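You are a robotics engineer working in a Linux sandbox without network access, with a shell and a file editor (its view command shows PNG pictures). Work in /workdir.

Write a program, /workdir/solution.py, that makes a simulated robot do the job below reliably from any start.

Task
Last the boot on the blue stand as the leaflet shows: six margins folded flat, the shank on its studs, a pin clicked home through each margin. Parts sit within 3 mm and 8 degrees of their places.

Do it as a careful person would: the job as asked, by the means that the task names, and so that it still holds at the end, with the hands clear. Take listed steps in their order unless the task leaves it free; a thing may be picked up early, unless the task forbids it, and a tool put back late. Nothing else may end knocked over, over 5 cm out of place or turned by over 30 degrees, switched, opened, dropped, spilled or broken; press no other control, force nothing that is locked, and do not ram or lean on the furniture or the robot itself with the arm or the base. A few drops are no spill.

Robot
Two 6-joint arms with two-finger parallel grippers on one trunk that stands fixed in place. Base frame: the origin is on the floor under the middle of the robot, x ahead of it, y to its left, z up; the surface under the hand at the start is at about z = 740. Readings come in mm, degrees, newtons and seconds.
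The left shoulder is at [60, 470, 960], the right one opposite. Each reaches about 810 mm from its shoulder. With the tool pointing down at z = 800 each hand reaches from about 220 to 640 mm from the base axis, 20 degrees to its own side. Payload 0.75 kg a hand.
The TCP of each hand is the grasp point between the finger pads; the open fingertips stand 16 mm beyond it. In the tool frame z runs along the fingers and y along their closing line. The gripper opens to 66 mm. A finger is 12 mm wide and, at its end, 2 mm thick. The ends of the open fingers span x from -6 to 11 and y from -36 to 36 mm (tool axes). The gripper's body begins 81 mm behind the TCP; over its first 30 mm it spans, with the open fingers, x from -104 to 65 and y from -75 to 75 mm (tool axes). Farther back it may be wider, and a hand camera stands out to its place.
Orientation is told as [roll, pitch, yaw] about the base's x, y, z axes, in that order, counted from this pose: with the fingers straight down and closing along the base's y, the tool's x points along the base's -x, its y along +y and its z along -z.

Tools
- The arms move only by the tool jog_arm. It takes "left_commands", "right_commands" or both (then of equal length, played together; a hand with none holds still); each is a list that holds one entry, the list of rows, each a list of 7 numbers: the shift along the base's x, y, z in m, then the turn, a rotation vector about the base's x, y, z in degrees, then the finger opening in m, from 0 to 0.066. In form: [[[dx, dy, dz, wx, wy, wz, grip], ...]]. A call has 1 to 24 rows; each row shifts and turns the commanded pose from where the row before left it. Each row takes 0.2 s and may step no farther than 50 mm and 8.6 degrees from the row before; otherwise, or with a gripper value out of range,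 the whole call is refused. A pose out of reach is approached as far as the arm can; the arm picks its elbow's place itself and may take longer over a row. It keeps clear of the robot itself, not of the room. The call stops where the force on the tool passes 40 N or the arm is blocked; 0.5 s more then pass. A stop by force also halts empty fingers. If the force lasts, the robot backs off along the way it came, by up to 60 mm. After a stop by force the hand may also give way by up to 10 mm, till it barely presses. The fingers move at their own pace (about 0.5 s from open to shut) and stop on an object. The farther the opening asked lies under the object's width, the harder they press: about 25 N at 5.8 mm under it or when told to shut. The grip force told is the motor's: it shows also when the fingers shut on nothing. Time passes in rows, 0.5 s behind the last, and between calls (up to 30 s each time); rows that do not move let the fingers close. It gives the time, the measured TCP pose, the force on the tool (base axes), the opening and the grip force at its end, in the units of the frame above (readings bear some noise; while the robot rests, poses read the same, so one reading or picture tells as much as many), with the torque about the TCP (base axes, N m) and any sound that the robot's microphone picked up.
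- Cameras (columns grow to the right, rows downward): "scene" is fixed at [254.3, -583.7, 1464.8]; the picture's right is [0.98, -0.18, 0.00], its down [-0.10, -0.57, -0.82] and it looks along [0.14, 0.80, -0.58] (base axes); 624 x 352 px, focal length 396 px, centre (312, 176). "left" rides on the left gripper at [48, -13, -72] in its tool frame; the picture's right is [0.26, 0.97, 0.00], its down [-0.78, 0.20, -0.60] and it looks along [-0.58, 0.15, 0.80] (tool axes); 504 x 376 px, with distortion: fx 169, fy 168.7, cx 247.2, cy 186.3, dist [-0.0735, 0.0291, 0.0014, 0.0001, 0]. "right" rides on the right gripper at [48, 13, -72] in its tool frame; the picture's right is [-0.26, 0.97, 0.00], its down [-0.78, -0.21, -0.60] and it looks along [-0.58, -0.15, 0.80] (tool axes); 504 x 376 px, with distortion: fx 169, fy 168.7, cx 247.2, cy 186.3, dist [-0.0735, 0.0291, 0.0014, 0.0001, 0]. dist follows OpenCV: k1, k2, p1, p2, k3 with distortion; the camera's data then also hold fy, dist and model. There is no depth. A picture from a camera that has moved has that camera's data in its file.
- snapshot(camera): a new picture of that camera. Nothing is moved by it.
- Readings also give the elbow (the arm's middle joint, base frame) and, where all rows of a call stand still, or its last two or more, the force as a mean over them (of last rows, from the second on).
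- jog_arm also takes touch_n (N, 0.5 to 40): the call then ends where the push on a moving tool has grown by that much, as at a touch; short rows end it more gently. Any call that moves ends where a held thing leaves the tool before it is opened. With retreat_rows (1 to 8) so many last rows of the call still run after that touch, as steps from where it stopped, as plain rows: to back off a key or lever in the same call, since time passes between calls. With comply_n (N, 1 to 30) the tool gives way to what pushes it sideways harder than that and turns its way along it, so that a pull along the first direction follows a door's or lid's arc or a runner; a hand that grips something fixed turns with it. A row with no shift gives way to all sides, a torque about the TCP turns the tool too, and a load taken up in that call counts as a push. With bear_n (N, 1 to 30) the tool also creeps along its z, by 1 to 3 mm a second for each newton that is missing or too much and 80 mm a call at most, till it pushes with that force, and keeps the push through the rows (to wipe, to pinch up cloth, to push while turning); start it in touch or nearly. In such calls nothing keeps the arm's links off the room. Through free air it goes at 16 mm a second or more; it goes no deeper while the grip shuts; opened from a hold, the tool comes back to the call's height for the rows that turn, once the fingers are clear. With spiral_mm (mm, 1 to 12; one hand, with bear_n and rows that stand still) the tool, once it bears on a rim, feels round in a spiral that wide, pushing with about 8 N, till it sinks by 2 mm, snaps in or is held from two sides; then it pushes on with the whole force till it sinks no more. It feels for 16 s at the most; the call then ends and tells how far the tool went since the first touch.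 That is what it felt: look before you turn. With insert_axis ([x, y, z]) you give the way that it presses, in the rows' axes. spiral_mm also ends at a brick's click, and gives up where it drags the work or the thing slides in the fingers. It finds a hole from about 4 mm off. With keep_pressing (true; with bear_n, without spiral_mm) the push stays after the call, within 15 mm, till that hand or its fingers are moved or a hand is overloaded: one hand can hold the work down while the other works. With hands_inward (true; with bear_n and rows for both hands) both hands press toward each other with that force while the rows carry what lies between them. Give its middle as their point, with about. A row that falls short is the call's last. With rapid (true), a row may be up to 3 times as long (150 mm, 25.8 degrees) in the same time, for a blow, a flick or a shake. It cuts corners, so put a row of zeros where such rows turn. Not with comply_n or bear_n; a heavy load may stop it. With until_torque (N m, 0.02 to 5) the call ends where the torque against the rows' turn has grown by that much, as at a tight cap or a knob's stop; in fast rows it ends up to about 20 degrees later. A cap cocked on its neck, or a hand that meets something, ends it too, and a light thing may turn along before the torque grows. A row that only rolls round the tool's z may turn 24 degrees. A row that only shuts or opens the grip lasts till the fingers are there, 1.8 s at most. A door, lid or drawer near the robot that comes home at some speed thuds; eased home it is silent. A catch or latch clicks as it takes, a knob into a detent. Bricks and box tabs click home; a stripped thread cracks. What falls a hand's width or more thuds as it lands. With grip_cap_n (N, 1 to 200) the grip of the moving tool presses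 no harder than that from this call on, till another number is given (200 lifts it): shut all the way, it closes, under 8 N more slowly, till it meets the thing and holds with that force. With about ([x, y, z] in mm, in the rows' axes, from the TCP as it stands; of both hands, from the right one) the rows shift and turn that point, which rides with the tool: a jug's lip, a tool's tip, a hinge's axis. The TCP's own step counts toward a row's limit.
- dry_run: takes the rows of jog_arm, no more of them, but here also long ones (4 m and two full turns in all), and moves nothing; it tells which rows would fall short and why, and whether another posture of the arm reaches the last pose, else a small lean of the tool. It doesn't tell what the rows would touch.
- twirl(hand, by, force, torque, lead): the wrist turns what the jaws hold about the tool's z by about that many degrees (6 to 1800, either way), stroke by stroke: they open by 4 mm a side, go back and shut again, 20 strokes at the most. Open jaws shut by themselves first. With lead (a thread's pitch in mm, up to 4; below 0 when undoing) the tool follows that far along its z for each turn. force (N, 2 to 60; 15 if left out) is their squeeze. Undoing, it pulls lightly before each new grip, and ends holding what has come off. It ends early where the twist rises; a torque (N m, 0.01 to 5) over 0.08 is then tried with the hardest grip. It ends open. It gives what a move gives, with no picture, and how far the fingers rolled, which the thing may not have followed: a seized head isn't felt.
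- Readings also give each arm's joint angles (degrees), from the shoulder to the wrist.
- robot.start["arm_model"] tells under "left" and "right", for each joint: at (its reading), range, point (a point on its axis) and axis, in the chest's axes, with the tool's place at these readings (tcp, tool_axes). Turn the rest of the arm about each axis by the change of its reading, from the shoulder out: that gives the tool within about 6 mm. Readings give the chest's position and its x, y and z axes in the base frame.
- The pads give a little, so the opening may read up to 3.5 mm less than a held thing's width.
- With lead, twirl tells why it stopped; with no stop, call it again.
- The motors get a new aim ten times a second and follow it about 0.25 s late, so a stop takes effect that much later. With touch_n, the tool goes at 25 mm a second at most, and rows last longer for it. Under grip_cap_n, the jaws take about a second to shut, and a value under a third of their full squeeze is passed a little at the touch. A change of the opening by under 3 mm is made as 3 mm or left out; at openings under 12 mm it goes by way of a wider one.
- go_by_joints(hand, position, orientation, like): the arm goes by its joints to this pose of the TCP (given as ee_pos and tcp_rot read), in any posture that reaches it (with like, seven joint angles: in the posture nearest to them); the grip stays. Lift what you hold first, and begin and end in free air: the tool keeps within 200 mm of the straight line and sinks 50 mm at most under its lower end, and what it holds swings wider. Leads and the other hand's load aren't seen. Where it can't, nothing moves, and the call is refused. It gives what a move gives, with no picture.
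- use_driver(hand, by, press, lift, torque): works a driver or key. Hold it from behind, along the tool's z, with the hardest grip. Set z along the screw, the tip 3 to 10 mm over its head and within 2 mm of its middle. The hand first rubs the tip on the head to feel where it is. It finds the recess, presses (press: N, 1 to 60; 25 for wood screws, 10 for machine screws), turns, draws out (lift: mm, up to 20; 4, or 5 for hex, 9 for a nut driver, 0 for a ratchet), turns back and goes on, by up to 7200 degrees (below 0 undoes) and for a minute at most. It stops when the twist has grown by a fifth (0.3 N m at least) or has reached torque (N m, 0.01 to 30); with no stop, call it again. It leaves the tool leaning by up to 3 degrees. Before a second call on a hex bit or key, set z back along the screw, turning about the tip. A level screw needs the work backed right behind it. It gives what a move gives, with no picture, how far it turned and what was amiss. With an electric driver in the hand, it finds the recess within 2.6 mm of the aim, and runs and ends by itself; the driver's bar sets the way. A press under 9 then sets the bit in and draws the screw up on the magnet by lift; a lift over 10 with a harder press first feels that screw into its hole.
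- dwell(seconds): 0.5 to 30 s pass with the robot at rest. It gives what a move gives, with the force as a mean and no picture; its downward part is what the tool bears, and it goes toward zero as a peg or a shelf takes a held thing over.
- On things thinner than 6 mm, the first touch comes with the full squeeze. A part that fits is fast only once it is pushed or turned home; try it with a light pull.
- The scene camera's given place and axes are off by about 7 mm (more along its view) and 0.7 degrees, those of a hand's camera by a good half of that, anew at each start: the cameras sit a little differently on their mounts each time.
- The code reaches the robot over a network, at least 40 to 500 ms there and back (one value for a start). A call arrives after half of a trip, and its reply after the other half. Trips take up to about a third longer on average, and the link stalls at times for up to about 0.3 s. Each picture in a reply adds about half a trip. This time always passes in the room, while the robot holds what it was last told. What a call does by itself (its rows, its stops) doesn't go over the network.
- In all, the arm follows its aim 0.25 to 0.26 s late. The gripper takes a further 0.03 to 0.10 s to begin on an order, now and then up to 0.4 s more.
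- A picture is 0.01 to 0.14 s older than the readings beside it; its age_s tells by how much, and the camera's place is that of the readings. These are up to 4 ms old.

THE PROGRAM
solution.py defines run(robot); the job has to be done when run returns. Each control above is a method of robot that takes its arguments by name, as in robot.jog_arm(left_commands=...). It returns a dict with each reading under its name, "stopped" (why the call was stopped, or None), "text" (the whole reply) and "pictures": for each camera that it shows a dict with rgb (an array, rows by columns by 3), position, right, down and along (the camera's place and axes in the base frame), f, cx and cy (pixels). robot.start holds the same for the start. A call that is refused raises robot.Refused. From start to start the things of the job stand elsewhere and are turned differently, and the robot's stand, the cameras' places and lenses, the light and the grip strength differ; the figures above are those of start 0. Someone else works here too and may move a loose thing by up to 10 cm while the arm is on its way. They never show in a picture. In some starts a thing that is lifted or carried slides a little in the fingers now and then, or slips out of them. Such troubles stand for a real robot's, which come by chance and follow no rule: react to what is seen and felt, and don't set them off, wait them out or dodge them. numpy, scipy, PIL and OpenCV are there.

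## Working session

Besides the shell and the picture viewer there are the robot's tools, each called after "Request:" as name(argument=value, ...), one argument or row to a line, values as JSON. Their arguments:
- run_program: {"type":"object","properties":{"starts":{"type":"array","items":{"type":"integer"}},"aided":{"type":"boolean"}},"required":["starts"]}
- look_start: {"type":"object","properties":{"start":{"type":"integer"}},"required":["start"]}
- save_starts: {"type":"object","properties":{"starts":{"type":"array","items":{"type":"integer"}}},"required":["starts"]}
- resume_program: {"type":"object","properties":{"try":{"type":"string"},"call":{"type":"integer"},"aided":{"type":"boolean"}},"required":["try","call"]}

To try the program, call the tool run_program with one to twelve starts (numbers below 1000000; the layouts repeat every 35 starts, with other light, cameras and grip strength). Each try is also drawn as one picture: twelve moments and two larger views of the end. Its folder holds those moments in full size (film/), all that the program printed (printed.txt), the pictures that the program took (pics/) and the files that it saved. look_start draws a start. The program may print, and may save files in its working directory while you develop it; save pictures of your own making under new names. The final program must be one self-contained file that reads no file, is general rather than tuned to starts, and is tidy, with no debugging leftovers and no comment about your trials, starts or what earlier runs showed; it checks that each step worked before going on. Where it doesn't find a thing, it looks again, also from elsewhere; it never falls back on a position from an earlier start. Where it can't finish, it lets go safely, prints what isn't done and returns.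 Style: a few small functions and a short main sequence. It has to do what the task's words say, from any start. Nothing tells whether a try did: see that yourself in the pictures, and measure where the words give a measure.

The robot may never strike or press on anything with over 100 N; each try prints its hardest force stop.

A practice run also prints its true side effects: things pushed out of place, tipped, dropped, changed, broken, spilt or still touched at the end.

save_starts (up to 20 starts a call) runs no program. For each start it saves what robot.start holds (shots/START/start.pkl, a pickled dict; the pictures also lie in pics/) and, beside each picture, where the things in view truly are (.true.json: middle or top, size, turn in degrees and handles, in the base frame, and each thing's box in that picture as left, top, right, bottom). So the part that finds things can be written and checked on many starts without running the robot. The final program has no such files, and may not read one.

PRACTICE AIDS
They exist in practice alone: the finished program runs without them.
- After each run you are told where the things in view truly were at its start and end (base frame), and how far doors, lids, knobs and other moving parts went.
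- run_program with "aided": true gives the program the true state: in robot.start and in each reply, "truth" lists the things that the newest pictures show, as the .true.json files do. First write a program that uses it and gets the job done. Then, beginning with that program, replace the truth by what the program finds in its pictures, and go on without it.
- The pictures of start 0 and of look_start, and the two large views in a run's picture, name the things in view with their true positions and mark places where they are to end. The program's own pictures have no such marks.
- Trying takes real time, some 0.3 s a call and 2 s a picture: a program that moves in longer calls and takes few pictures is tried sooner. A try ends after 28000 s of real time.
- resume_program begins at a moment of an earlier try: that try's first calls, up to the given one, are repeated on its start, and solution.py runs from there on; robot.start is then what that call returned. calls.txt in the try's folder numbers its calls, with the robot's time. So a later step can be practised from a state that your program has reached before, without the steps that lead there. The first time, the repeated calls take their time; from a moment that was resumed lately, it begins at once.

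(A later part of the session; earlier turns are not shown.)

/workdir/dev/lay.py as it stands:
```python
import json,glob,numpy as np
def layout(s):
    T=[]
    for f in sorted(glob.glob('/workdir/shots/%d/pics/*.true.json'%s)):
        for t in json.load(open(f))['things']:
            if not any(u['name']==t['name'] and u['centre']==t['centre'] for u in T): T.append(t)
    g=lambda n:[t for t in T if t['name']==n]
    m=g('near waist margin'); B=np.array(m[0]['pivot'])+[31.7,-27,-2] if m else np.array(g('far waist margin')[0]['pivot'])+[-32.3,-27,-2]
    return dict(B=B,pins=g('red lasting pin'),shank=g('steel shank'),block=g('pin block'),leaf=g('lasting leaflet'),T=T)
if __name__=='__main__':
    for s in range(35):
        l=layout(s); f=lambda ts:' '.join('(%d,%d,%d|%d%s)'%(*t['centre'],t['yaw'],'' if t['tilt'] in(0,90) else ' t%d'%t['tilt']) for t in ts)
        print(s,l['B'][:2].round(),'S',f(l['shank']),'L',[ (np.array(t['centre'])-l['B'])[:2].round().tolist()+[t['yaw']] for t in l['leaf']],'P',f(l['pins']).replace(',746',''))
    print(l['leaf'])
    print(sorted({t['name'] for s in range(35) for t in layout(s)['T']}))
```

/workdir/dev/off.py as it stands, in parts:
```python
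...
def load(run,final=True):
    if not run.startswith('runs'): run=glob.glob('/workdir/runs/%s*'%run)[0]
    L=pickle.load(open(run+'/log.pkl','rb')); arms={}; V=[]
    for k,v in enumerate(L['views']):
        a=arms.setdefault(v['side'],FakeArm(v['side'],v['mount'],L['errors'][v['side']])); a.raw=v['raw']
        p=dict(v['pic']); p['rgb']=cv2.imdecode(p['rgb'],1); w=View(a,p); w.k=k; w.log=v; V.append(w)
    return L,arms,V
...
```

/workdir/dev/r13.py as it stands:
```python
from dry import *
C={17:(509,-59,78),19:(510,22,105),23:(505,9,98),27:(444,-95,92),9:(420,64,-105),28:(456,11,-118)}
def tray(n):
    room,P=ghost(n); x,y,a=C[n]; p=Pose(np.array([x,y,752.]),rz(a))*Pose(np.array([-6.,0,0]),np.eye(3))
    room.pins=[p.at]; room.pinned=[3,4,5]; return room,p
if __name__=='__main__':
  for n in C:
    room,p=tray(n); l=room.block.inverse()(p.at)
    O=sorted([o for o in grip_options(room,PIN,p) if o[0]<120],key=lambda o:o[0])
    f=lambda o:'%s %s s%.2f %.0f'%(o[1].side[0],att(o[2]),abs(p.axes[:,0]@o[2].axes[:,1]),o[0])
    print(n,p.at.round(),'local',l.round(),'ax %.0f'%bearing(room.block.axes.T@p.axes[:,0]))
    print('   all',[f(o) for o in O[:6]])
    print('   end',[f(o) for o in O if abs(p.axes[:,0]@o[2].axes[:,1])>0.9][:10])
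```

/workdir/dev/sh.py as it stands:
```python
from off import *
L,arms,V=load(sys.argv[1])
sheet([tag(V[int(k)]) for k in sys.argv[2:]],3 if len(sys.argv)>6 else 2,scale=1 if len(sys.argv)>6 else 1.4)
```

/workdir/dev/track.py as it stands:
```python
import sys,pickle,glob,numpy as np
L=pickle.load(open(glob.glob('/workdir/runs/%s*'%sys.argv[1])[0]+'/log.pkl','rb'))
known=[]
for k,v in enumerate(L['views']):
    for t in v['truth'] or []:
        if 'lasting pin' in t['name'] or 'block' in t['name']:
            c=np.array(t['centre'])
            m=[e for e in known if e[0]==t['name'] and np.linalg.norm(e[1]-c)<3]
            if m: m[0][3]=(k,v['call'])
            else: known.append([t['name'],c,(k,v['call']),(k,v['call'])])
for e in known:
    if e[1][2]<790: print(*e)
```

View /workdir/v/a.png

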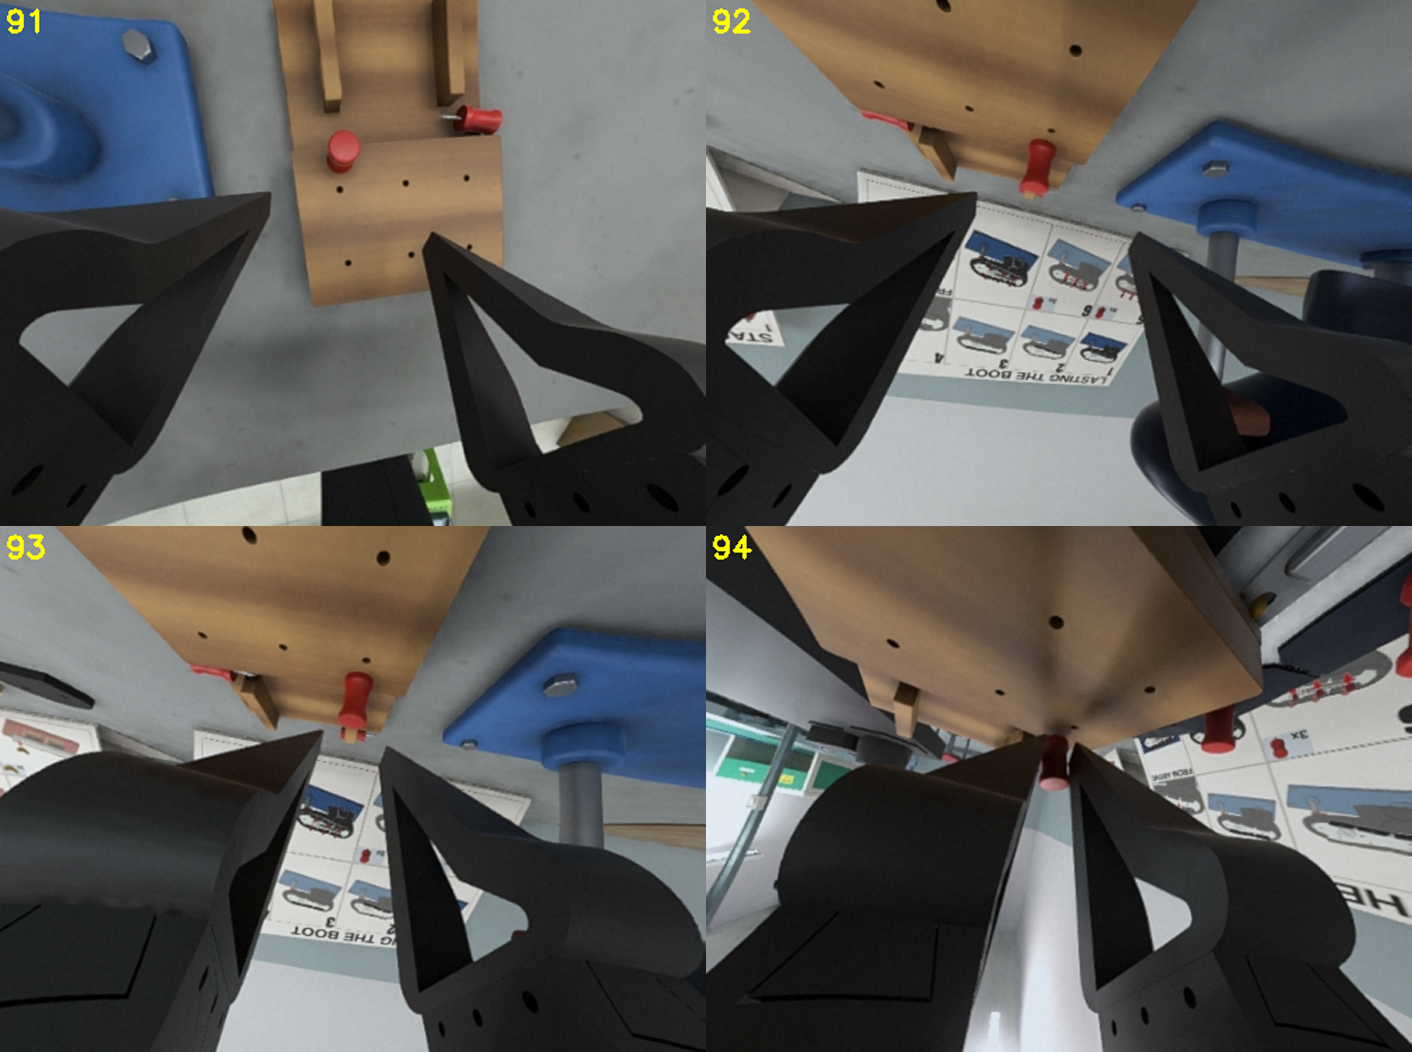

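```bash
cd /workdir && grep -H 'pull_out\|hold_block' runs/*/printed.txt | cut -c1-330; echo; cat runs/034_start133/printed.txt | grep -v 'best_shank\|touch\|spot_pin\|depth\|heard: snap' | cut -c1-200 | sed -n '20,110p'
```

```text
runs/023_start64/printed.txt:[80 176s] hold_block left h-20 t45 at [339.4  76.4 763.4] F [-2.5, 9.4, 22.2]
runs/024_start64/printed.txt:[77 161s] hold_block right h100 t65 at [367.2  46.  766.1] F [-2.7, -2.6, 22.0]
runs/027_start64/printed.txt:[78 168s] hold_block right h101 t66 at [366.3  48.  767.1] F [-3.1, -1.8, 22.3]
runs/028_start99/printed.txt:[258 471s] hold_block right h100 t65 at [366.6  44.3 765.7] F [-3.0, -2.3, 28.0]
runs/028_start99/printed.txt:[274 512s] pull_out [341.6  47.8 785. ] y-11 e-89 -24:-9.1 10:0.1 11:1.0 11:2.3 12:3.9 12:5.7 13:11.6
runs/028_start99/printed.txt:[644 1223s] hold_block right h100 t55 at [379.6  54.  764.9] F [-2.4, -2.3, 26.1]
runs/028_start99/printed.txt:[657 1256s] pull_out [358.   36.2 795.4] y-177 e-85 -24:-14.7 10:0.2 11:0.9 11:1.4 12:1.9 12:6.5
runs/033_start122/printed.txt:[449 772s] hold_block right h81 t56 at [471.9 -31.1 763.9] F [6.5, 5.7, 23.9]
runs/033_start122/printed.txt:[462 805s] pull_out [495.6   5.6 805.7] y-33 e-88 -24:-11.3 10:0.2 11:1.6 11:2.7 12:4.7 12:34.4
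runs/033_start122/printed.txt:[492 862s] hold_block right h100 t55 at [476.5 -42.1 764. ] F [-10.2, -5.5, 28.1]
runs/033_start122/printed.txt:[497 871s] pull_out [502.5   3.1 795.5] y-159 e-87 -24:-16.3 10:1.7
runs/034_start157/printed.txt:[574 992s] hold_block right h100 t55 at [480.5 -40.5 763.5] F [-3.0, -0.4, 27.3]
runs/034_start157/printed.txt:[595 1048s] pull_out [487.8  13.5 784.8] y80 e-88 -24:-11.2 10:0.2 11:1.5 11:2.3 12:3.4 12:4.7 13:6.9 14:8.6 14:10.2 15:12.8

[287 507s] shank_sinks False 6.1 at [-1.6 -2. ]
[295 515s] shank_sinks False 6.0 at [-1.3  2.2]
[303 523s] shank_sinks False 6.0 at [ 0.9 -1.8]
[306 525s] spot_shank v52 by [ 3.5 -0.5 -0. ]
[314 533s] shank_sinks False 5.1 at [1.3 3. ]
[324 543s] shank_sinks False 4.8 at [-1.6  0.8]
[332 551s] shank_sinks False 4.8 at [ 0.5 -3. ]
[341 561s] shank_sinks False 4.3 at [ 2.4 -1.1]
[344 563s] spot_shank v53 by [ 1.  0. -0.]
[350 569s] shank_sinks False 4.3 at [-0.   3.8]
[358 578s] shank_sinks True 0.7 at [-0.5  0.8]
[372 596s] press_on (False, np.float64(-1.2805901425971342))10:1.3
[378 607s] studs_show v54 True
[383 623s] locate_pin v58 [299.1 -47.  746.4] y-97 e0 shaft [0.0, 0.0, 0.18, 0.29] TRUE [293.0, -52.0, 746.0] y-97.0 t90
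[395 640s] take left h83 t-35 w10.7 held [ 4.4 -0.  12.8] a35 TRUE [293.0, -52.0, 746.0] y-97.0 t90
[414 667s] pin_sinks True h-91 t55 from [-0.4  0.1] to [-0.9  0.7] 6:8.0 9:5.3 12:4.3 15:3.8 18:3.0 21:-0.5 21:-0.5
[422 685s] locate_pin v63 [308.6  30.  746.6] y5 e0 shaft [0.0, 0.01, 0.29, 0.38] TRUE [309.0, 31.0, 746.0] y5.0 t90
[433 700s] take left h5 t15 w10.7 held [ 3.1  0.  11.1] a165 TRUE [309.0, 31.0, 746.0] y5.0 t90
[440 712s] lay_down left h60 t15 [351.2 129.1 746. ] y60 e0
[446 731s] locate_pin v66 [350.  129.9 746.6] y59 e0 shaft [0.13, 0.34, 0.01, 0.05] TRUE [348.0, 135.0, 746.0] y150.0 t90
[456 749s] take left h-121 t-35 w10.4 held [ 3.9 -0.  12.3] a35 TRUE [348.0, 135.0, 746.0] y150.0 t90
[474 771s] pin_sinks True h-89 t56 from [-1.  -0.7] to [-0.6 -0.2] 6:8.0 9:4.6 12:3.4 15:3.0 18:-1.1 18:-1.1
[484 795s] locate_pin v71 [534.1  33.5 747.2] y-77 e0 shaft [0.0, 0.0, 0.23, 0.1] TRUE [530.0, 28.0, 746.0] y-164.0 t90
[484 795s] cheapest cost 23.8 (no hand gets a grip on the pin)
[499 810s] take right h23 t45 w30.4 held [ 2.8  5.2 13.2] a-45 TRUE [530.0, 28.0, 746.0] y-164.0 t90
[506 822s] lay_down right h20 t46 [353.6  95.  746. ] y-81 e0
[514 848s] locate_pin v74 [355.3  95.8 745.9] y-78 e0 shaft [0.0, 0.0, 0.17, 0.17] TRUE [351.0, 90.0, 746.0] y-168.0 t90
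[527 867s] take left h102 t-35 w10.7 held [ 2.2  0.  11.2] a35 TRUE [351.0, 90.0, 746.0] y-168.0 t90
[543 891s] pin_sinks False h-89 t56 from [1.2 0.3] to [1.5 0.5] 6:7.9 9:7.9 12:7.7
[556 905s] pin_sinks True h-91 t55 from [-1.4 -0.3] to [-0.5  0.5] 6:6.6 9:4.1 12:3.0 15:2.5 18:-0.9 18:-1.0
[566 931s] locate_pin v80 [590.3 -53.4 746.7] y180 e0 shaft [0.0, 0.0, 0.33, 0.0] TRUE [579.0, -53.0, 746.0] y180.0 t90
[577 944s] take right h12 t45 w10.7 held [ 3.9 -0.  12. ] a-45 TRUE [579.0, -53.0, 746.0] y180.0 t90
[585 961s] lay_down right h101 t45 [352.9  93.8 746. ] y-80 e0
[593 987s] locate_pin v83 [352.1  96.7 746.4] y-80 e0 shaft [0.21, 0.16, 0.0, 0.0] TRUE [348.0, 91.0, 746.0] y-170.0 t90
[611 1010s] take left h100 t-35 w10.7 held [ 4.4  0.  13. ] a35 TRUE [348.0, 91.0, 746.0] y-170.0 t90
[628 1037s] pin_sinks True h-90 t54 from [-0.3  0.7] to [-1.   0.9] 6:7.5 9:5.4 12:4.3 15:3.9 18:2.5 21:1.0 24:-0.5 21:-0.5
[637 1059s] locate_pin v88 [650.5 184.  744.7] y139 e0 shaft [0.27, 0.73, 0.01, 0.0] TRUE [641.0, 188.0, 746.0] y139.0 t90
[637 1059s] cheapest cost 12.7 (no hand gets a grip on the pin)
[651 1075s] take left h-53 t35 w10.7 held [ 3.5 -0.  12.2] a-35 TRUE [641.0, 188.0, 746.0] y139.0 t90
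[660 1094s] lay_down left h-100 t36 [348.6 303.4 746. ] y80 e0
[665 1108s]   TROUBLE in locate_pin a pin is not plain to see
set_pin, attempt 1: a pin is not plain to see
[697 1166s] survey v104 shank [499.5 -19.4 762. ] y-93 e0 pins [[466.0, 14.0, 754.0], [409.0, 379.0, 745.0]]
[703 1183s] locate_pin v106 [408.1 377.4 745.7] y77 e0 shaft [0.26, 0.26, 0.0, 0.0] TRUE [403.0, 383.0, 746.0] y-13.0 t90
[717 1203s] take left h77 t-5 w10.7 held [ 3.6 -0.  10.4] a-175 TRUE [403.0, 383.0, 746.0] y-13.0 t90
[724 1218s] lay_down left h79 t-5 [318.8 127.8 746. ] y80 e0
[729 1231s] locate_pin v109 [320.2 127.  746.9] y79 e0 shaft [0.12, 0.23, 0.01, 0.0] TRUE [316.0, 133.0, 746.0] y-11.0 t90
[743 1248s] take left h-101 t-35 w10.4 held [ 5.7 -0.  13.4] a35 TRUE [316.0, 133.0, 746.0] y-11.0 t90
[756 1266s] pin_sinks True h-90 t55 from [-0.3  0.1] to [-0.4  0.3] 6:6.6 9:4.2 12:3.0 15:-0.4 15:-0.5
[765 1288s] locate_pin v114 [465.   14.3 752. ] y-118 e0 shaft [0.0, 0.02, 0.24, 0.0] TRUE [458.0, 9.0, 752.0] y-26.0 t90
[765 1288s] cheapest cost 39.8 (no hand gets a grip on the pin)
[782 1314s] take right h17 t15 w7.3 held [ 6.3 -0.  10.5] a-17 TRUE [458.0, 9.0, 752.0] y-26.0 t90
[789 1328s] lay_down right h101 t17 [ 353.3 -115.2  746. ] y-80 e0
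[794 1340s]   TROUBLE in locate_pin a pin is not plain to see
set_pin, attempt 1: a pin is not plain to see
[815 1379s] cheapest cost 16.5 (the left camera gets no view)
[827 1400s] survey v130 shank [499.5 -19.4 762. ] y-93 e0 pins [[365.0, -123.0, 754.0]]
[834 1420s] locate_pin v132 [ 365.2 -123.4  752. ] y10 e0 shaft [0.47, 0.44, 0.0, 0.1] TRUE [366.0, -122.0, 752.0] y100.0 t90
[850 1443s] TEXT ['stopped in row 5 (right hand): the force on the tool passed its limit at 41 N (the readings are from after the stop); the commanded pose is now the measured one']
[853 1447s] take NOT HELD right h10 t15
[860 1468s] locate_pin v135 [ 367.  -120.2  752. ] y9 e0 shaft [0.49, 0.23, 0.0, 0.04] TRUE [367.0, -119.0, 752.0] y99.0 t90
[877 1494s] TEXT ['stopped in row 5 (right hand): the force on the tool passed its limit at 43 N (the readings are from after the stop); the commanded pose is now the measured one']
[880 1498s] take NOT HELD right h-171 t15
[888 1522s] locate_pin v138 [ 369.2 -117.7  752. ] y10 e0 shaft [0.55, 0.32, 0.0, 0.14] TRUE [370.0, -117.0, 752.0] y99.0 t90
[904 1546s] TEXT ['stopped in row 5 (right hand): the force on the tool passed its limit at 42 N (the readings are from after the stop); the commanded pose is now the measured one']
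[907 1550s] take NOT HELD right h10 t-5
[914 1571s] locate_pin v141 [ 371.6 -114.7  752. ] y8 e0 shaft [0.54, 0.35, 0.0, 0.1] TRUE [372.0, -114.0, 752.0] y99.0 t90
[931 1597s] TEXT ['stopped in row 4 (right hand): the force on the tool passed its limit at 42 N (the readings are from after the stop); the commanded pose is now the measured one']
[934 1601s] take NOT HELD right h-172 t-5
[939 1614s] locate_pin v144 [ 373.4 -113.3  752. ] y9 e0 shaft [0.0, 0.0, 0.32, 0.73] TRUE [374.0, -111.0, 752.0] y99.0 t90
[953 1630s] TEXT ['stopped in row 5 (right hand): the force on the tool passed its limit at 42 N (the readings are from after the stop); the commanded pose is now the measured one']
[956 1634s] take NOT HELD right h-3 t-25
[960 1641s] locate_pin v147 [ 374.9 -111.4  752. ] y9 e0 shaft [0.32, 0.52, 0.0, 0.0] TRUE [375.0, -110.0, 752.0] y99.0 t90
[960 1641s]   TROUBLE in set_pin the left hand gets no good grip on the pin
set_pin, attempt 2: the left hand gets no good grip on the pin
[993 1702s] survey v160 shank [499.5 -19.4 762. ] y-93 e0 pins [[376.0, -110.0, 754.0]]
[998 1713s] locate_pin v162 [ 375.  -111.2  752. ] y10 e0 shaft [0.36, 0.31, 0.0, 0.0] TRUE [375.0, -110.0, 752.0] y99.0 t90
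[1013 1735s] TEXT ['stopped in row 5 (right hand): the force on the tool passed its limit at 40 N (the readings are from after the stop); the commanded pose is now the measured one']
[1016 1738s] take NOT HELD right h-170 t-25
[1021 1752s] locate_pin v165 [ 373.8 -111.7  752. ] y9 e0 shaft [0.0, 0.0, 0.35, 0.63] TRUE [374.0, -110.0, 752.0] y99.0 t90
[1036 1773s] TEXT ['stopped in row 5 (right hand): the force on the tool passed its limit at 42 N (the readings are from after the stop); the commanded pose is now the measured one']
[1039 1777s] take NOT HELD right h164 t15
[1044 1790s] locate_pin v168 [ 375.6 -109.4  752. ] y9 e0 shaft [0.31, 0.79, 0.0, 0.0] TRUE [376.0, -108.0, 752.0] y99.0 t90
[1058 1805s] TEXT ['stopped in row 5 (right hand): the force on the tool passed its limit at 41 N (the readings are from after the stop); the commanded pose is now the measured one']
[1061 1809s] take NOT HELD right h-16 t15
[1065 1817s] locate_pin v171 [ 378.1 -106.4  752. ] y9 e0 shaft [0.32, 0.69, 0.0, 0.0] TRUE [378.0, -105.0, 752.0] y98.0 t90
[1079 1833s] TEXT ['stopped in row 5 (right hand): the force on the tool passed its limit at 49 N (the readings are from after the stop); the commanded pose is now the measured one']
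[1082 1836s] take NOT HELD right h9 t15
[1086 1845s] locate_pin v174 [ 381.2 -104.4  752. ] y8 e0 shaft [0.3, 0.48, 0.0, 0.0] TRUE [381.0, -103.0, 752.0] y98.0 t90
[1102 1870s] TEXT ['stopped in row 5 (right hand): the force on the tool passed its limit at 41 N (the readings are from after the stop); the commanded pose is now the measured one']
[1105 1873s] take NOT HELD right h-172 t15
```

```bash
cd /workdir && python dev/track.py 034_start133 | cut -c1-200 | tail -40;  grep -n 'TEXT' runs/034_start117/printed.txt | grep -v snap | cut -c1-260; cat dev/dry.py
```

```text
red lasting pin [348.  91. 746.] (82, 590) (84, 596)
red lasting pin [403. 383. 746.] (90, 662) (107, 706)
red lasting pin [316. 133. 746.] (108, 727) (110, 731)
red lasting pin [ 366. -122.  752.] (116, 792) (133, 838)
pin block [ 384. -125.  750.] (116, 792) (133, 838)
red lasting pin [ 367. -119.  752.] (134, 857) (136, 865)
pin block [ 385. -122.  750.] (134, 857) (136, 865)
red lasting pin [ 370. -117.  752.] (137, 885) (139, 892)
pin block [ 388. -120.  750.] (137, 885) (139, 892)
red lasting pin [ 372. -114.  752.] (140, 911) (142, 919)
pin block [ 390. -117.  750.] (140, 911) (145, 941)
red lasting pin [ 374. -111.  752.] (143, 937) (166, 1024)
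pin block [ 394. -113.  750.] (146, 958) (169, 1046)
red lasting pin [ 376. -108.  752.] (167, 1042) (169, 1046)
red lasting pin [ 378. -105.  752.] (170, 1063) (172, 1067)
pin block [ 397. -108.  750.] (170, 1063) (172, 1067)
red lasting pin [ 381. -103.  752.] (173, 1084) (175, 1090)
pin block [ 400. -106.  750.] (173, 1084) (193, 1149)
red lasting pin [ 382. -100.  752.] (176, 1108) (193, 1149)
red lasting pin [385. -98. 752.] (194, 1166) (196, 1171)
pin block [ 404. -102.  750.] (194, 1166) (199, 1193)
red lasting pin [387. -95. 752.] (197, 1189) (199, 1193)
red lasting pin [390. -92. 752.] (200, 1211) (202, 1216)
pin block [408. -96. 750.] (200, 1211) (202, 1216)
red lasting pin [392. -89. 752.] (203, 1234) (226, 1323)
pin block [410. -93. 750.] (203, 1234) (226, 1323)
red lasting pin [395. -87. 752.] (227, 1340) (319, 1808)
pin block [414. -91. 750.] (227, 1340) (232, 1370)
red lasting pin [397. -84. 752.] (233, 1388) (313, 1761)
pin block [415. -88. 750.] (233, 1388) (313, 1761)
red lasting pin [400. -82. 752.] (236, 1409) (325, 1853)
pin block [418. -86. 750.] (236, 1409) (283, 1610)
red lasting pin [403. -79. 752.] (254, 1476) (295, 1696)
pin block [421. -83. 750.] (254, 1476) (295, 1696)
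pin block [413. -85. 750.] (296, 1714) (322, 1830)
pin block [411. -88. 750.] (314, 1779) (316, 1785)
red lasting pin [394. -83. 752.] (320, 1826) (322, 1830)
pin block [416. -82. 750.] (323, 1847) (325, 1853)
red lasting pin [400. -77. 752.] (326, 1870) (327, 1874)
pin block [418. -79. 750.] (326, 1870) (327, 1874)
37:[218 375s] TEXT ['stopped in row 1 (left hand): the force on the tool passed its limit at 54 N (the readings are from after the stop); the commanded pose is now the measured one']
# dry run of the planning with a perfect fake robot
from off import *
from lay import layout
import time,json
class Rb: pass
def ghost(n):
    r=Rb(); r.start=pickle.load(open('/workdir/shots/%d/start.pkl'%n,'rb')); room=Room(r); l=layout(n)
    room.boot=Pose(l['B'].astype(float),np.eye(3)); room.folded=True
    if l['shank']: s=l['shank'][0]; room.shank=room.block=Pose(np.array(s['centre'],float),rz(s['yaw']))
    P=[Pose(np.array(t['centre'],float),rz(t['yaw'])@ry(90-t['tilt']))*Pose(np.array([-6.,0,0]),np.eye(3)) for t in l['pins']]
    room.pins=[p.at for p in P]
    return room,P
def att(t): return 'h%.0f t%.0f' % (bearing(np.cross(t.axes[:, 1], UP)), np.arcsin(np.clip(-t.axes[2, 0], -1, 1)) / RAD)
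if __name__=='__main__':
  for n in map(int,sys.argv[1:]):
    room,P=ghost(n); out=[]; t=time.time()
    for kind,p in [(SHANK,room.shank)]*(room.shank is not None)+[(PIN,p) for p in P]:
        try:
            c,arm,tool,ready=cheapest(grip_options(room,kind,p),'none'); s='%s%s %s %.0f'%(arm.side[0],'!' if ready else '',att(tool),c)
            if not ready and len(out)<2:
                arm.kind,arm.held=kind,in_hand(tool,p); c,t2=cheapest(laying_options(arm,room),'nolay'); s+=' lay %s %s %.0f'%((t2*arm.held).at[:2].round(),att(t2),c); arm.held=None
        except Trouble as e: s='%s %s'%(e,p.at.round())
        out.append(s)
    print(n,' | '.join(out),'%.0fs'%(time.time()-t))
```

```bash
cd /workdir && cat dev/track.py; cat > dev/r14.py <<'E'
import pickle,glob,numpy as np
for r in sorted(glob.glob('/workdir/runs/0[23]*/log.pkl')):
    try: L=pickle.load(open(r,'rb'))
    except Exception as e: print(r,e); continue
    seq=[]
    for v in L['views']:
        for t in v['truth'] or []:
            if t['name']=='pin block':
                c=np.r_[t['centre'][:2],t['yaw']]
                if not seq or np.abs(c-seq[-1][1]).max()>1.5: seq.append((v['call'],c))
    if len(seq)>1: print(r.split('/')[3],[(k,c.astype(int).tolist()) for k,c in seq[:6]])
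E
python dev/r14.py; grep -h '\] take .* w' runs/03*/printed.txt runs/029*/printed.txt runs/028*/printed.txt | grep 't90\|t0' | sed 's/.* w\([0-9.]*\) held.*/\1/' | sort -n | uniq -c
```

```text
import sys,pickle,glob,numpy as np
L=pickle.load(open(glob.glob('/workdir/runs/%s*'%sys.argv[1])[0]+'/log.pkl','rb'))
known=[]
for k,v in enumerate(L['views']):
    for t in v['truth'] or []:
        if 'lasting pin' in t['name'] or 'block' in t['name']:
            c=np.array(t['centre'])
            m=[e for e in known if e[0]==t['name'] and np.linalg.norm(e[1]-c)<3]
            if m: m[0][3]=(k,v['call'])
            else: known.append([t['name'],c,(k,v['call']),(k,v['call'])])
for e in known:
    if e[1][2]<790: print(*e)
020_start60 [(5, [398, -20, -90]), (439, [392, -31, -88])]
021_start36 [(7, [359, 35, -68]), (626, [361, 34, -68]), (955, [363, 36, -68]), (975, [365, 39, -67]), (1088, [367, 39, -67]), (1120, [361, 40, -65])]
021_start62 [(5, [434, -72, -86]), (579, [430, -73, -86])]
021_start87 [(7, [498, -20, -90]), (370, [447, 100, -163]), (564, [450, 99, -164]), (584, [452, 97, -164])]
022_start42 [(11, [498, -20, -90]), (520, [478, -33, -80])]
022_start47 [(5, [398, -20, -90]), (527, [378, -26, -87])]
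022_start63 [(5, [448, -20, -90]), (377, [457, -38, -83])]
022_start64 [(5, [398, 80, -90]), (333, [425, 27, -133]), (396, [362, 83, -177]), (447, [370, 390, 49]), (508, [363, 384, 55]), (569, [358, 379, 57])]
023_start64 [(5, [398, 80, -90]), (86, [405, 20, -145])]
024_start64 [(5, [398, 80, -90]), (80, [399, 82, -91]), (82, [400, 80, -87])]
025_start64 [(5, [398, 80, -90]), (71, [400, 78, -93]), (73, [403, 77, -95]), (75, [407, 72, -98]), (77, [444, 66, -104])]
026_start64 [(5, [398, 80, -90]), (73, [406, 49, -118]), (75, [406, 36, -130]), (79, [408, 35, -128]), (85, [409, 36, -123])]
027_start64 [(5, [398, 80, -90]), (112, [400, 80, -90])]
028_start99 [(5, [398, 80, -90]), (292, [411, 77, -86])]
030_start100 [(7, [448, -70, -90]), (603, [448, -64, -87])]
030_start79 [(5, [411, 34, -90]), (401, [410, 41, -90])]
030_start93 [(11, [498, -20, -90]), (575, [495, -19, -90]), (601, [493, -18, -90]), (631, [491, -18, -89])]
030_start94 [(5, [448, -70, -90]), (565, [446, -70, -90])]
033_start122 [(5, [498, -20, -90]), (470, [504, -24, -93]), (663, [504, -26, -95])]
033_start124 [(5, [502, -10, -83]), (894, [499, -14, -83]), (927, [502, -12, -83]), (953, [505, -8, -83]), (977, [503, -3, -84]), (1007, [486, -17, -84])]
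033_start128 [(11, [498, -20, -90]), (792, [497, -22, -90]), (850, [499, -15, -89])]
033_start93 [(11, [498, -20, -90]), (650, [501, -20, -90]), (685, [495, -33, -81])]
034_start114 [(5, [411, 34, -90]), (597, [406, 27, -90])]
034_start117 [(5, [398, -20, -90]), (553, [396, -39, -87])]
034_start132 [(5, [434, -72, -86]), (544, [433, -66, -85])]
034_start133 [(5, [448, -20, -90]), (792, [384, -125, 10]), (857, [385, -122, 9]), (885, [388, -120, 9]), (911, [390, -117, 9]), (937, [392, -115, 9])]
034_start157 [(5, [498, -20, -90]), (603, [445, 156, 158]), (632, [309, 201, -21])]
034_start159 [(5, [502, -10, -83]), (696, [499, -9, -83]), (768, [503, -22, -86])]
034_start163 [(11, [498, -20, -90]), (660, [497, -8, -89])]
      1 7.3
      1 10.2
      9 10.3
     46 10.4
     65 10.5
    117 10.6
     60 10.7
     39 10.8
      3 10.9
      1 11.0
      1 11.6
      7 11.7
     27 11.8
     17 11.9
     24 12.0
      2 12.1
      4 12.2
      1 12.3
      1 12.6
      1 19.0
      1 21.0
      1 21.4
      1 30.2
      8 30.4
      1 30.5
      2 30.6
      1 30.7grep: runs/029*/printed.txt: No such file or directory
```

```bash
cd /workdir/dev && python sh.py 034_start133 113 114 115 116 | tail -3; sed -n '30,42p' ../runs/034_start117/printed.txt | cut -c1-220
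```

```text
[186 317s]   touch left [738.7, 738.6]
[189 321s] take left h-160 t5 w10.4 held [ 2.4  0.  10.6] a-5 TRUE [288.0, 69.0, 746.0] y20.0 t90
[196 338s]   touch left [740.3, 739.5, 739.5]
[199 342s] lay_down left h80 t6 [262.3  94.6 746. ] y-100 e0
[204 355s] locate_pin v40 [260.5  95.9 745.6] y-100 e0 shaft [0.01, 0.0, 0.17, 0.16] TRUE [260.0, 89.0, 746.0] y170.0 t90
[207 364s] spot_pin v41 by [-0.  -0.5  0. ] 
[216 373s]   touch left [739.8, 739.9]
[218 375s] TEXT ['stopped in row 1 (left hand): the force on the tool passed its limit at 54 N (the readings are from after the stop); the commanded pose is now the measured one']
[219 377s] take left h80 t-35 w10.4 held [ 1.9  0.  11.3] a35 TRUE [260.0, 89.0, 746.0] y170.0 t90
[222 387s] spot_pin v42 by [ 0.7  0.2 -0. ] at [440.7 172.4 953. ] TRUE [441.0, 171.0, 954.0] y94.0 t1
[233 397s] spot_pin v43 by [-0.   0.3  0. ] at [440.2 172.2 926.7] TRUE [441.0, 171.0, 927.0] y96.0 t2
[236 401s] TEXT ['heard: snap']
[237 402s]   depth -1.1
```

View /workdir/v/a.png

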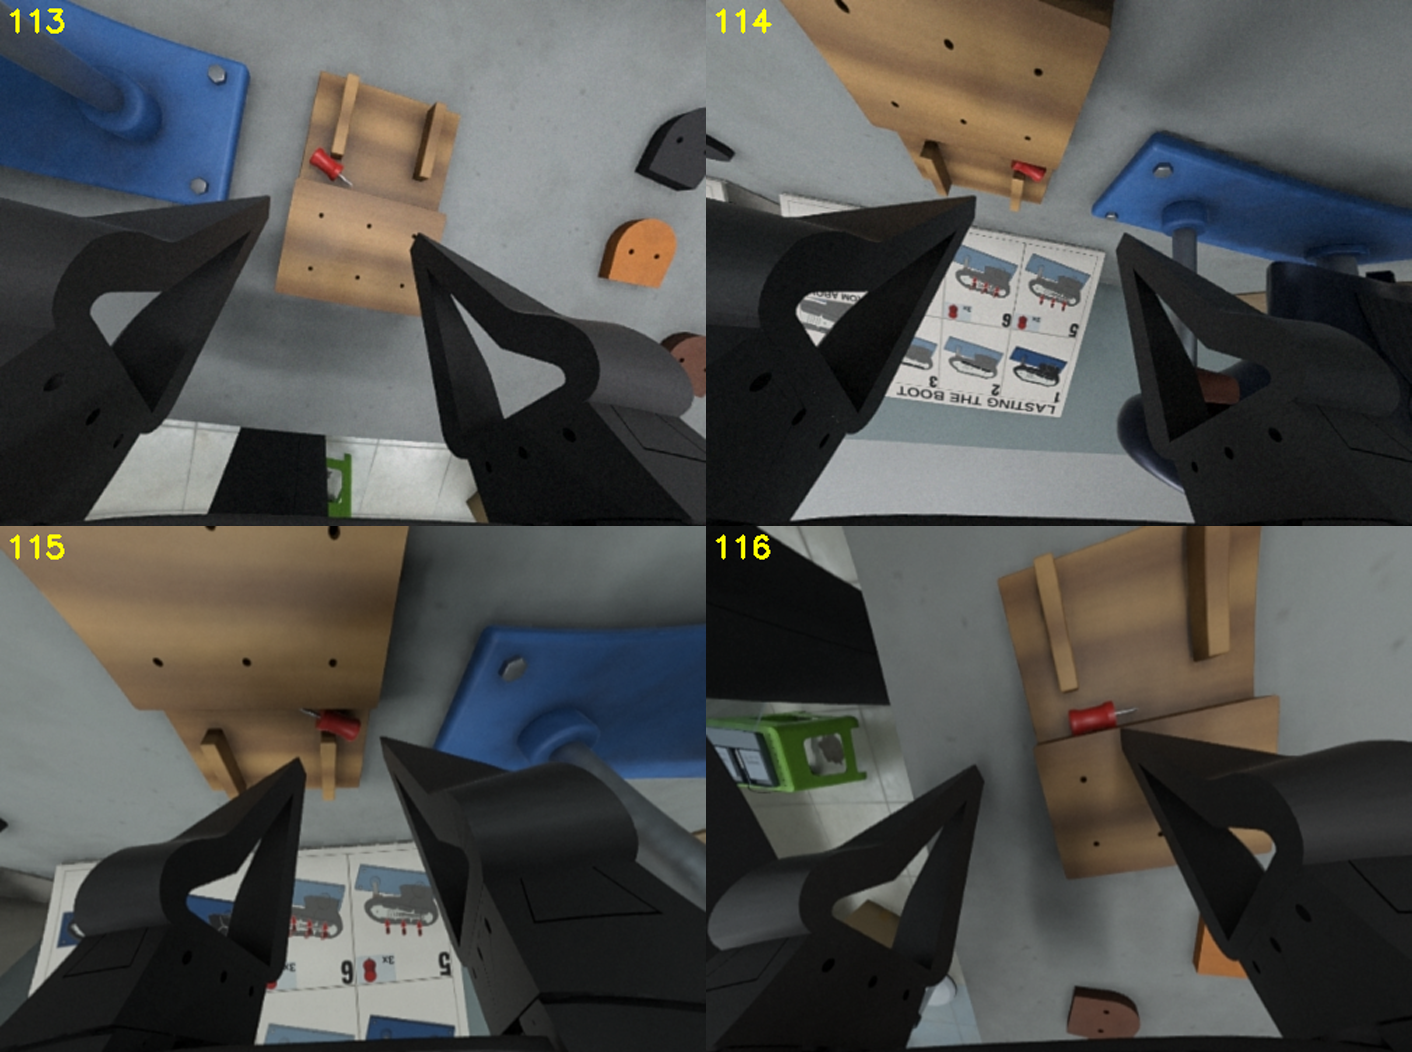

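```bash
cd /workdir && cat src/p3_see.py; cd dev; python r13.py; cat ed.py
```

```text
# ---------------------------------------------------------------- seeing

SIGHT = np.array([-0.26, 0, 0.966])      # the middle of the camera's free view past the fingers, tool frame
# The insole's holes (near toe to heel, far toe to heel), the tack in its toe and its studs, told like the boot's boxes.
DOTS = np.array([[-29.1, -52.8, 0], [-23.8, 0.2, 0], [-19.7, 52.7, 0], [27.4, -52.9, 0], [24.1, 0.1, 0],
                 [20.5, 52.6, 0], [0.6, -91.4, -1], [0.23, -14.4, 3], [0.45, 52.6, 3]])


class View:
    """A hand camera's picture, scaled so that the table is a middle grey. Its place follows the arm's calibration."""

    def __init__(self, arm, picture):
        self.arm, self.raw, rgb = arm, arm.raw.copy(), np.asarray(picture['rgb'], np.float32)
        arm.greys.append(np.median(rgb[:len(rgb) // 2], (0, 1)))
        self.rgb = np.float32(rgb * 115 / np.median(arm.greys, 0).clip(1))
        self.lens = np.array([[picture['f'], 0, picture['cx'] - 0.5],
                              [0, picture.get('fy', picture['f']), picture['cy'] - 0.5], [0, 0, 1]])
        self.dist = np.array(picture.get('dist', np.zeros(5)), float)

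    def camera(self, error=None):
        error, mount = self.arm.error if error is None else error, self.arm.mount
        tool = chain(SHOULDER[self.arm.side] + error[12:], self.raw + error[:6])[0]
        return tool * Pose(mount.at + error[6:9], mount.axes @ turn(error[9:12]))

    def rays(self, pixels):
        """Directions in the camera's frame, scaled to a depth of 1."""
        seen = (np.reshape(pixels, (-1, 2)) - self.lens[:2, 2]) / np.diag(self.lens)[:2]
        flat = seen
        for _ in range(12):
            flat = flat + seen - self.distorted(flat)
        return np.c_[flat, np.ones(len(flat))]

    def distorted(self, flat):
        k1, k2, p1, p2, k3 = self.dist
        x, y = flat[..., 0], flat[..., 1]
        r = np.minimum(x * x + y * y, 4.5)
        gain = 1 + r * (k1 + r * (k2 + r * k3))
        return np.stack([x * gain + 2 * p1 * x * y + p2 * (r + 2 * x * x), y * gain + p1 * (r + 2 * y * y) + 2 * p2 * x * y], -1)

    def flat(self, points):
        local = self.camera().inverse()(points)
        return local[..., :2] / np.maximum(local[..., 2:], 1e-3)

    def pixels(self, points):
        return self.distorted(self.flat(points)) * np.diag(self.lens)[:2] + self.lens[:2, 2]

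    def colours(self, points):
        """The picture's colours at these places (rows by columns by 3); black outside it."""
        pixels = self.pixels(points).clip(-9, 9999).astype(np.float32)
        return cv2.remap(self.rgb, pixels[..., 0], pixels[..., 1], cv2.INTER_LINEAR)

    def on_level(self, rays, height):
        camera = self.camera()
        rays = rays @ camera.axes.T
        return camera.at + rays * ((height - camera.at[2]) / np.minimum(rays[:, 2:], -1e-3))


def level_grid(middle, half, cell):
    """Places on a level rectangle, rows along x."""
    x, y = (np.arange(-h, h + cell, cell) for h in half)
    return middle + np.stack(np.meshgrid(x, y, [0.], indexing='ij'), -1)[:, :, 0]


def dark_dots(view):
    """Rays to the small dark dots on white ground."""
    grey = view.rgb.mean(2)
    ground = cv2.morphologyEx(grey, cv2.MORPH_CLOSE, cv2.getStructuringElement(cv2.MORPH_ELLIPSE, (9, 9)))
    darkest = (grey == cv2.erode(grey, np.ones((5, 5)))) & (grey < 0.86 * ground) & (ground > 120)
    found = []
    for row, column in np.argwhere(darkest[7:-7, 7:-7]):
        patch = grey[row:row + 15, column:column + 15]
        shade = 0.4 * patch[7, 7] + 0.6 * ground[row + 7, column + 7] - patch
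        labels, _ = ndimage.label(shade > 0, np.ones((3, 3)))
        dot = labels == labels[7, 7]
        if dot.sum() == dot[1:-1, 1:-1].sum():
            found.append(np.add(ndimage.center_of_mass(shade * dot), [row, column])[::-1])
    return view.rays(found)


Blob = namedtuple('Blob', 'view ray size outline')


def redness(colours):
    red, green, blue = np.moveaxis(colours, -1, 0)
    return np.minimum(red - green, red - 2 * green + blue)


def red_blobs(view):
    """The whole red patches: the ray to the middle, the solid angle and the outline at a depth of 1."""
    chroma = redness(view.rgb)
    labels, _ = ndimage.label(ndimage.binary_dilation(cv2.blur(chroma / (view.rgb[..., 0] + 20), (2, 2)) > 0.3))
    found = []
    for k, box in enumerate(ndimage.find_objects(labels), 1):
        if any(s.start < 2 or s.stop > n - 2 or s.stop - s.start > 130 for s, n in zip(box, labels.shape)):
            continue
        box = tuple(slice(s.start - 2, s.stop + 2) for s in box)
        patch = chroma[box] * ndimage.binary_dilation(labels[box] == k)
        cover = patch / np.maximum(cv2.dilate(patch, np.ones((5, 5))), 0.3 * patch.max() + 1)
        mask = cv2.resize(cover, None, fx=6, fy=6, interpolation=cv2.INTER_LINEAR) > 0.5
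        contours = cv2.findContours(mask.astype(np.uint8), cv2.RETR_EXTERNAL, cv2.CHAIN_APPROX_SIMPLE)[0]
        if mask.sum() < 36 * 5:
            continue
        hull = cv2.convexHull(max(contours, key=cv2.contourArea))[:, 0]
        outline = view.rays((hull + 0.5) / 6 - 0.5 + [box[1].start, box[0].start])[:, :2]
        m = cv2.moments((outline * 100).astype(np.float32))
        if m['m00'] > 0:
            ray = np.array([m['m10'] / m['m00'] / 100, m['m01'] / m['m00'] / 100, 1])
            found.append(Blob(view, ray, m['m00'] / 1e4 / norm(ray) ** 3, outline))
    return found


def pin_sized(blob, point):
    return 70 < blob.size * norm(point - blob.view.camera().at) ** 2 < 380


def triangulate(views):
    """The places of the pins that two or more of these pictures agree on, the surest first."""
    blobs = [blob for view in views for blob in red_blobs(view)]
    eyes = np.array([blob.view.camera().at for blob in blobs])
    rays = np.array([unit(blob.view.camera().axes @ blob.ray) for blob in blobs])

    def meeting(ids):
        across = np.eye(3) - rays[ids, :, None] * rays[ids, None]
        return np.linalg.solve(across.sum(0) + 1e-9 * np.eye(3), np.einsum('nij,nj->i', across, eyes[ids]))

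    def witnesses(point):
        miss = norm(np.cross(point - eyes, rays)) / (3 + 0.012 * norm(point - eyes))
        return [(k, miss[k]) for k in np.flatnonzero(miss < 1) if pin_sized(blobs[k], point)]
    options = []
    for i, j in combinations(range(len(blobs)), 2):
        if blobs[i].view is not blobs[j].view and rays[i] @ rays[j] < 0.99:
            point = meeting([i, j])
            if -8 < point[2] - TABLE < 40 or 0 < point[2] - SOLE < 25:
                seen = witnesses(point)
                options.append((sum(1.5 - miss for _, miss in seen) - abs(point[2] - TABLE - 6) / 400, [k for k, _ in seen]))
    pins, used = [], set()
    for _, ids in sorted(options, reverse=True):
        if len({blobs[k].view for k in ids}) >= 2 and not used & set(ids):
            used |= set(ids)
            point = meeting(ids)
            if all(norm(point - other) > 14 for other in pins):
                pins.append(point)
    return pins


def viewpoint(arm, room, target, far, prefer, margin=20.):
    """The cost and the pose of a clear place for the tool that shows the target from about that far."""
    distance, best = room.obstacles(but=target), (np.inf, None)
    for heading, tilt, farther in product(range(-180, 180, 20), range(-30, 61, 10), (1, 1.4, 2)):
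        tool = placed(arm.mount.at + far * farther * SIGHT, target, attitude(heading, tilt))
        cost = prefer(tool) + 8 * (farther - 1)
        if cost < best[0]:
            line = np.linspace(target, tool(arm.mount.at), 16)[3:]
            cost += strain(arm, tool, distance, 66, margin) + 3 * np.maximum(0, 1 - distance(line) / 12).sum()
            best = min(best, (cost, tool), key=lambda option: option[0])
    return best


def look(arm, room, target, far, prefer, margin=20.):
    _, tool = cheapest([viewpoint(arm, room, target, far, prefer, margin)], 'the %s camera gets no view' % arm.side)
    arm.opening = 66.
    travel(arm, room, tool)
    return arm.snap()


def held_like(heading, tilt):
    return lambda tool: (norm(rotvec(tool.axes @ attitude(heading, tilt).T)) / 14) ** 2


def from_above(target, earlier):
    """Prefer steep views that differ from the earlier ones."""
    sights = np.array([unit(target - view.camera().at) for view in earlier]).reshape(-1, 3)

    def prefer(tool):
        sight = tool.axes @ SIGHT
        return 12 * (1 + sight[2]) + 25 * (np.maximum(0, 0.7 - norm(sights - sight)) ** 2).sum()
    return prefer


17 [508. -65. 752.] local [ 45. -35. -10.] ax 168
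   all ['r h-2 t25 s0.98 20', 'r h178 t-25 s0.98 20', 'r h178 t-15 s0.98 24', 'r h-2 t15 s0.98 25', 'r h-2 t35 s0.98 30', 'r h178 t-35 s0.98 31']
   end ['r h-2 t25 s0.98 20', 'r h178 t-25 s0.98 20', 'r h178 t-15 s0.98 24', 'r h-2 t15 s0.98 25', 'r h-2 t35 s0.98 30', 'r h178 t-35 s0.98 31', 'r h-22 t25 s0.98 31', 'r h158 t-25 s0.98 33', 'r h158 t-15 s0.98 34', 'r h178 t-5 s0.98 34']
19 [512.  16. 752.] local [-25. -33. -10.] ax -172
   all ['l h-175 t-25 s0.98 28', 'l h5 t25 s0.98 31', 'l h5 t35 s0.98 34', 'l h-175 t-35 s0.98 35', 'r h25 t25 s0.98 35', 'r h-155 t-25 s0.98 36']
   end ['l h-175 t-25 s0.98 28', 'l h5 t25 s0.98 31', 'l h5 t35 s0.98 34', 'l h-175 t-35 s0.98 35', 'r h25 t25 s0.98 35', 'r h-155 t-25 s0.98 36', 'r h-175 t-35 s0.98 41', 'r h5 t35 s0.98 42', 'r h25 t35 s0.98 46', 'r h-155 t-35 s0.98 51']
23 [506.   3. 752.] local [-23. -37. -10.] ax -172
   all ['l h-2 t25 s0.98 29', 'l h178 t-25 s0.98 30', 'l h-2 t35 s0.98 42', 'l h178 t-35 s0.98 49', 'r h-2 t35 s0.98 49', 'r h178 t-35 s0.98 55']
   end ['l h-2 t25 s0.98 29', 'l h178 t-25 s0.98 30', 'l h-2 t35 s0.98 42', 'l h178 t-35 s0.98 49', 'r h-2 t35 s0.98 49', 'r h178 t-35 s0.98 55', 'l h-2 t45 s0.98 92', 'r h-2 t45 s0.98 97']
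27 [ 444. -101.  752.] local [ 30. -37. -10.] ax 178
   all ['r h12 t5 s0.98 18', 'r h-168 t-5 s0.98 18', 'r h12 t15 s0.98 18', 'r h-8 t5 s0.98 19', 'r h172 t5 s0.98 20', 'r h-168 t-15 s0.98 20']
   end ['r h12 t5 s0.98 18', 'r h-168 t-5 s0.98 18', 'r h12 t15 s0.98 18', 'r h-8 t5 s0.98 19', 'r h172 t5 s0.98 20', 'r h-168 t-15 s0.98 20', 'r h-168 t5 s0.98 20', 'r h172 t-5 s0.98 20', 'r h-8 t-5 s0.98 20', 'r h12 t-5 s0.98 21']
9 [422.  70. 752.] local [-37. -34. -10.] ax -15
   all ['l h-5 t5 s0.98 26', 'l h175 t-5 s0.98 26', 'l h175 t5 s0.98 27', 'l h-5 t-5 s0.98 27', 'l h175 t15 s0.98 30', 'l h-5 t-15 s0.98 31']
   end ['l h-5 t5 s0.98 26', 'l h175 t-5 s0.98 26', 'l h175 t5 s0.98 27', 'l h-5 t-5 s0.98 27', 'l h175 t15 s0.98 30', 'l h-5 t-15 s0.98 31', 'l h-5 t35 s0.98 36', 'l h175 t-35 s0.98 38', 'l h-25 t-5 s0.98 49', 'l h155 t15 s0.98 54']
28 [459.  16. 752.] local [-36. -34. -10.] ax -28
   all ['r h17 t25 s0.71 24', 'r h-163 t-25 s0.71 26', 'l h17 t25 s0.71 28', 'l h-163 t-25 s0.71 30', 'r h-163 t-15 s0.71 30', 'l h-163 t-15 s0.71 31']
   end ['l h-18 t5 s0.98 51', 'l h162 t-5 s0.98 54']
def sub(f,a,b):
    f='/workdir/src/'+f; s=open(f).read(); assert s.count(a)==1,(f,a,s.count(a)); open(f,'w').write(s.replace(a,b))
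def func(f,name,new):
    "replace a top-level function"
    import re
    f='/workdir/src/'+f; s=open(f).read(); m=re.search(r'^def %s\(.*?(?=\n\n\n|\Z)'%name,s,re.S|re.M); assert m,name
    open(f,'w').write(s[:m.start()]+new.strip('\n')+s[m.end():]+('\n\n\n' if m.end()==len(s) else ''))
```

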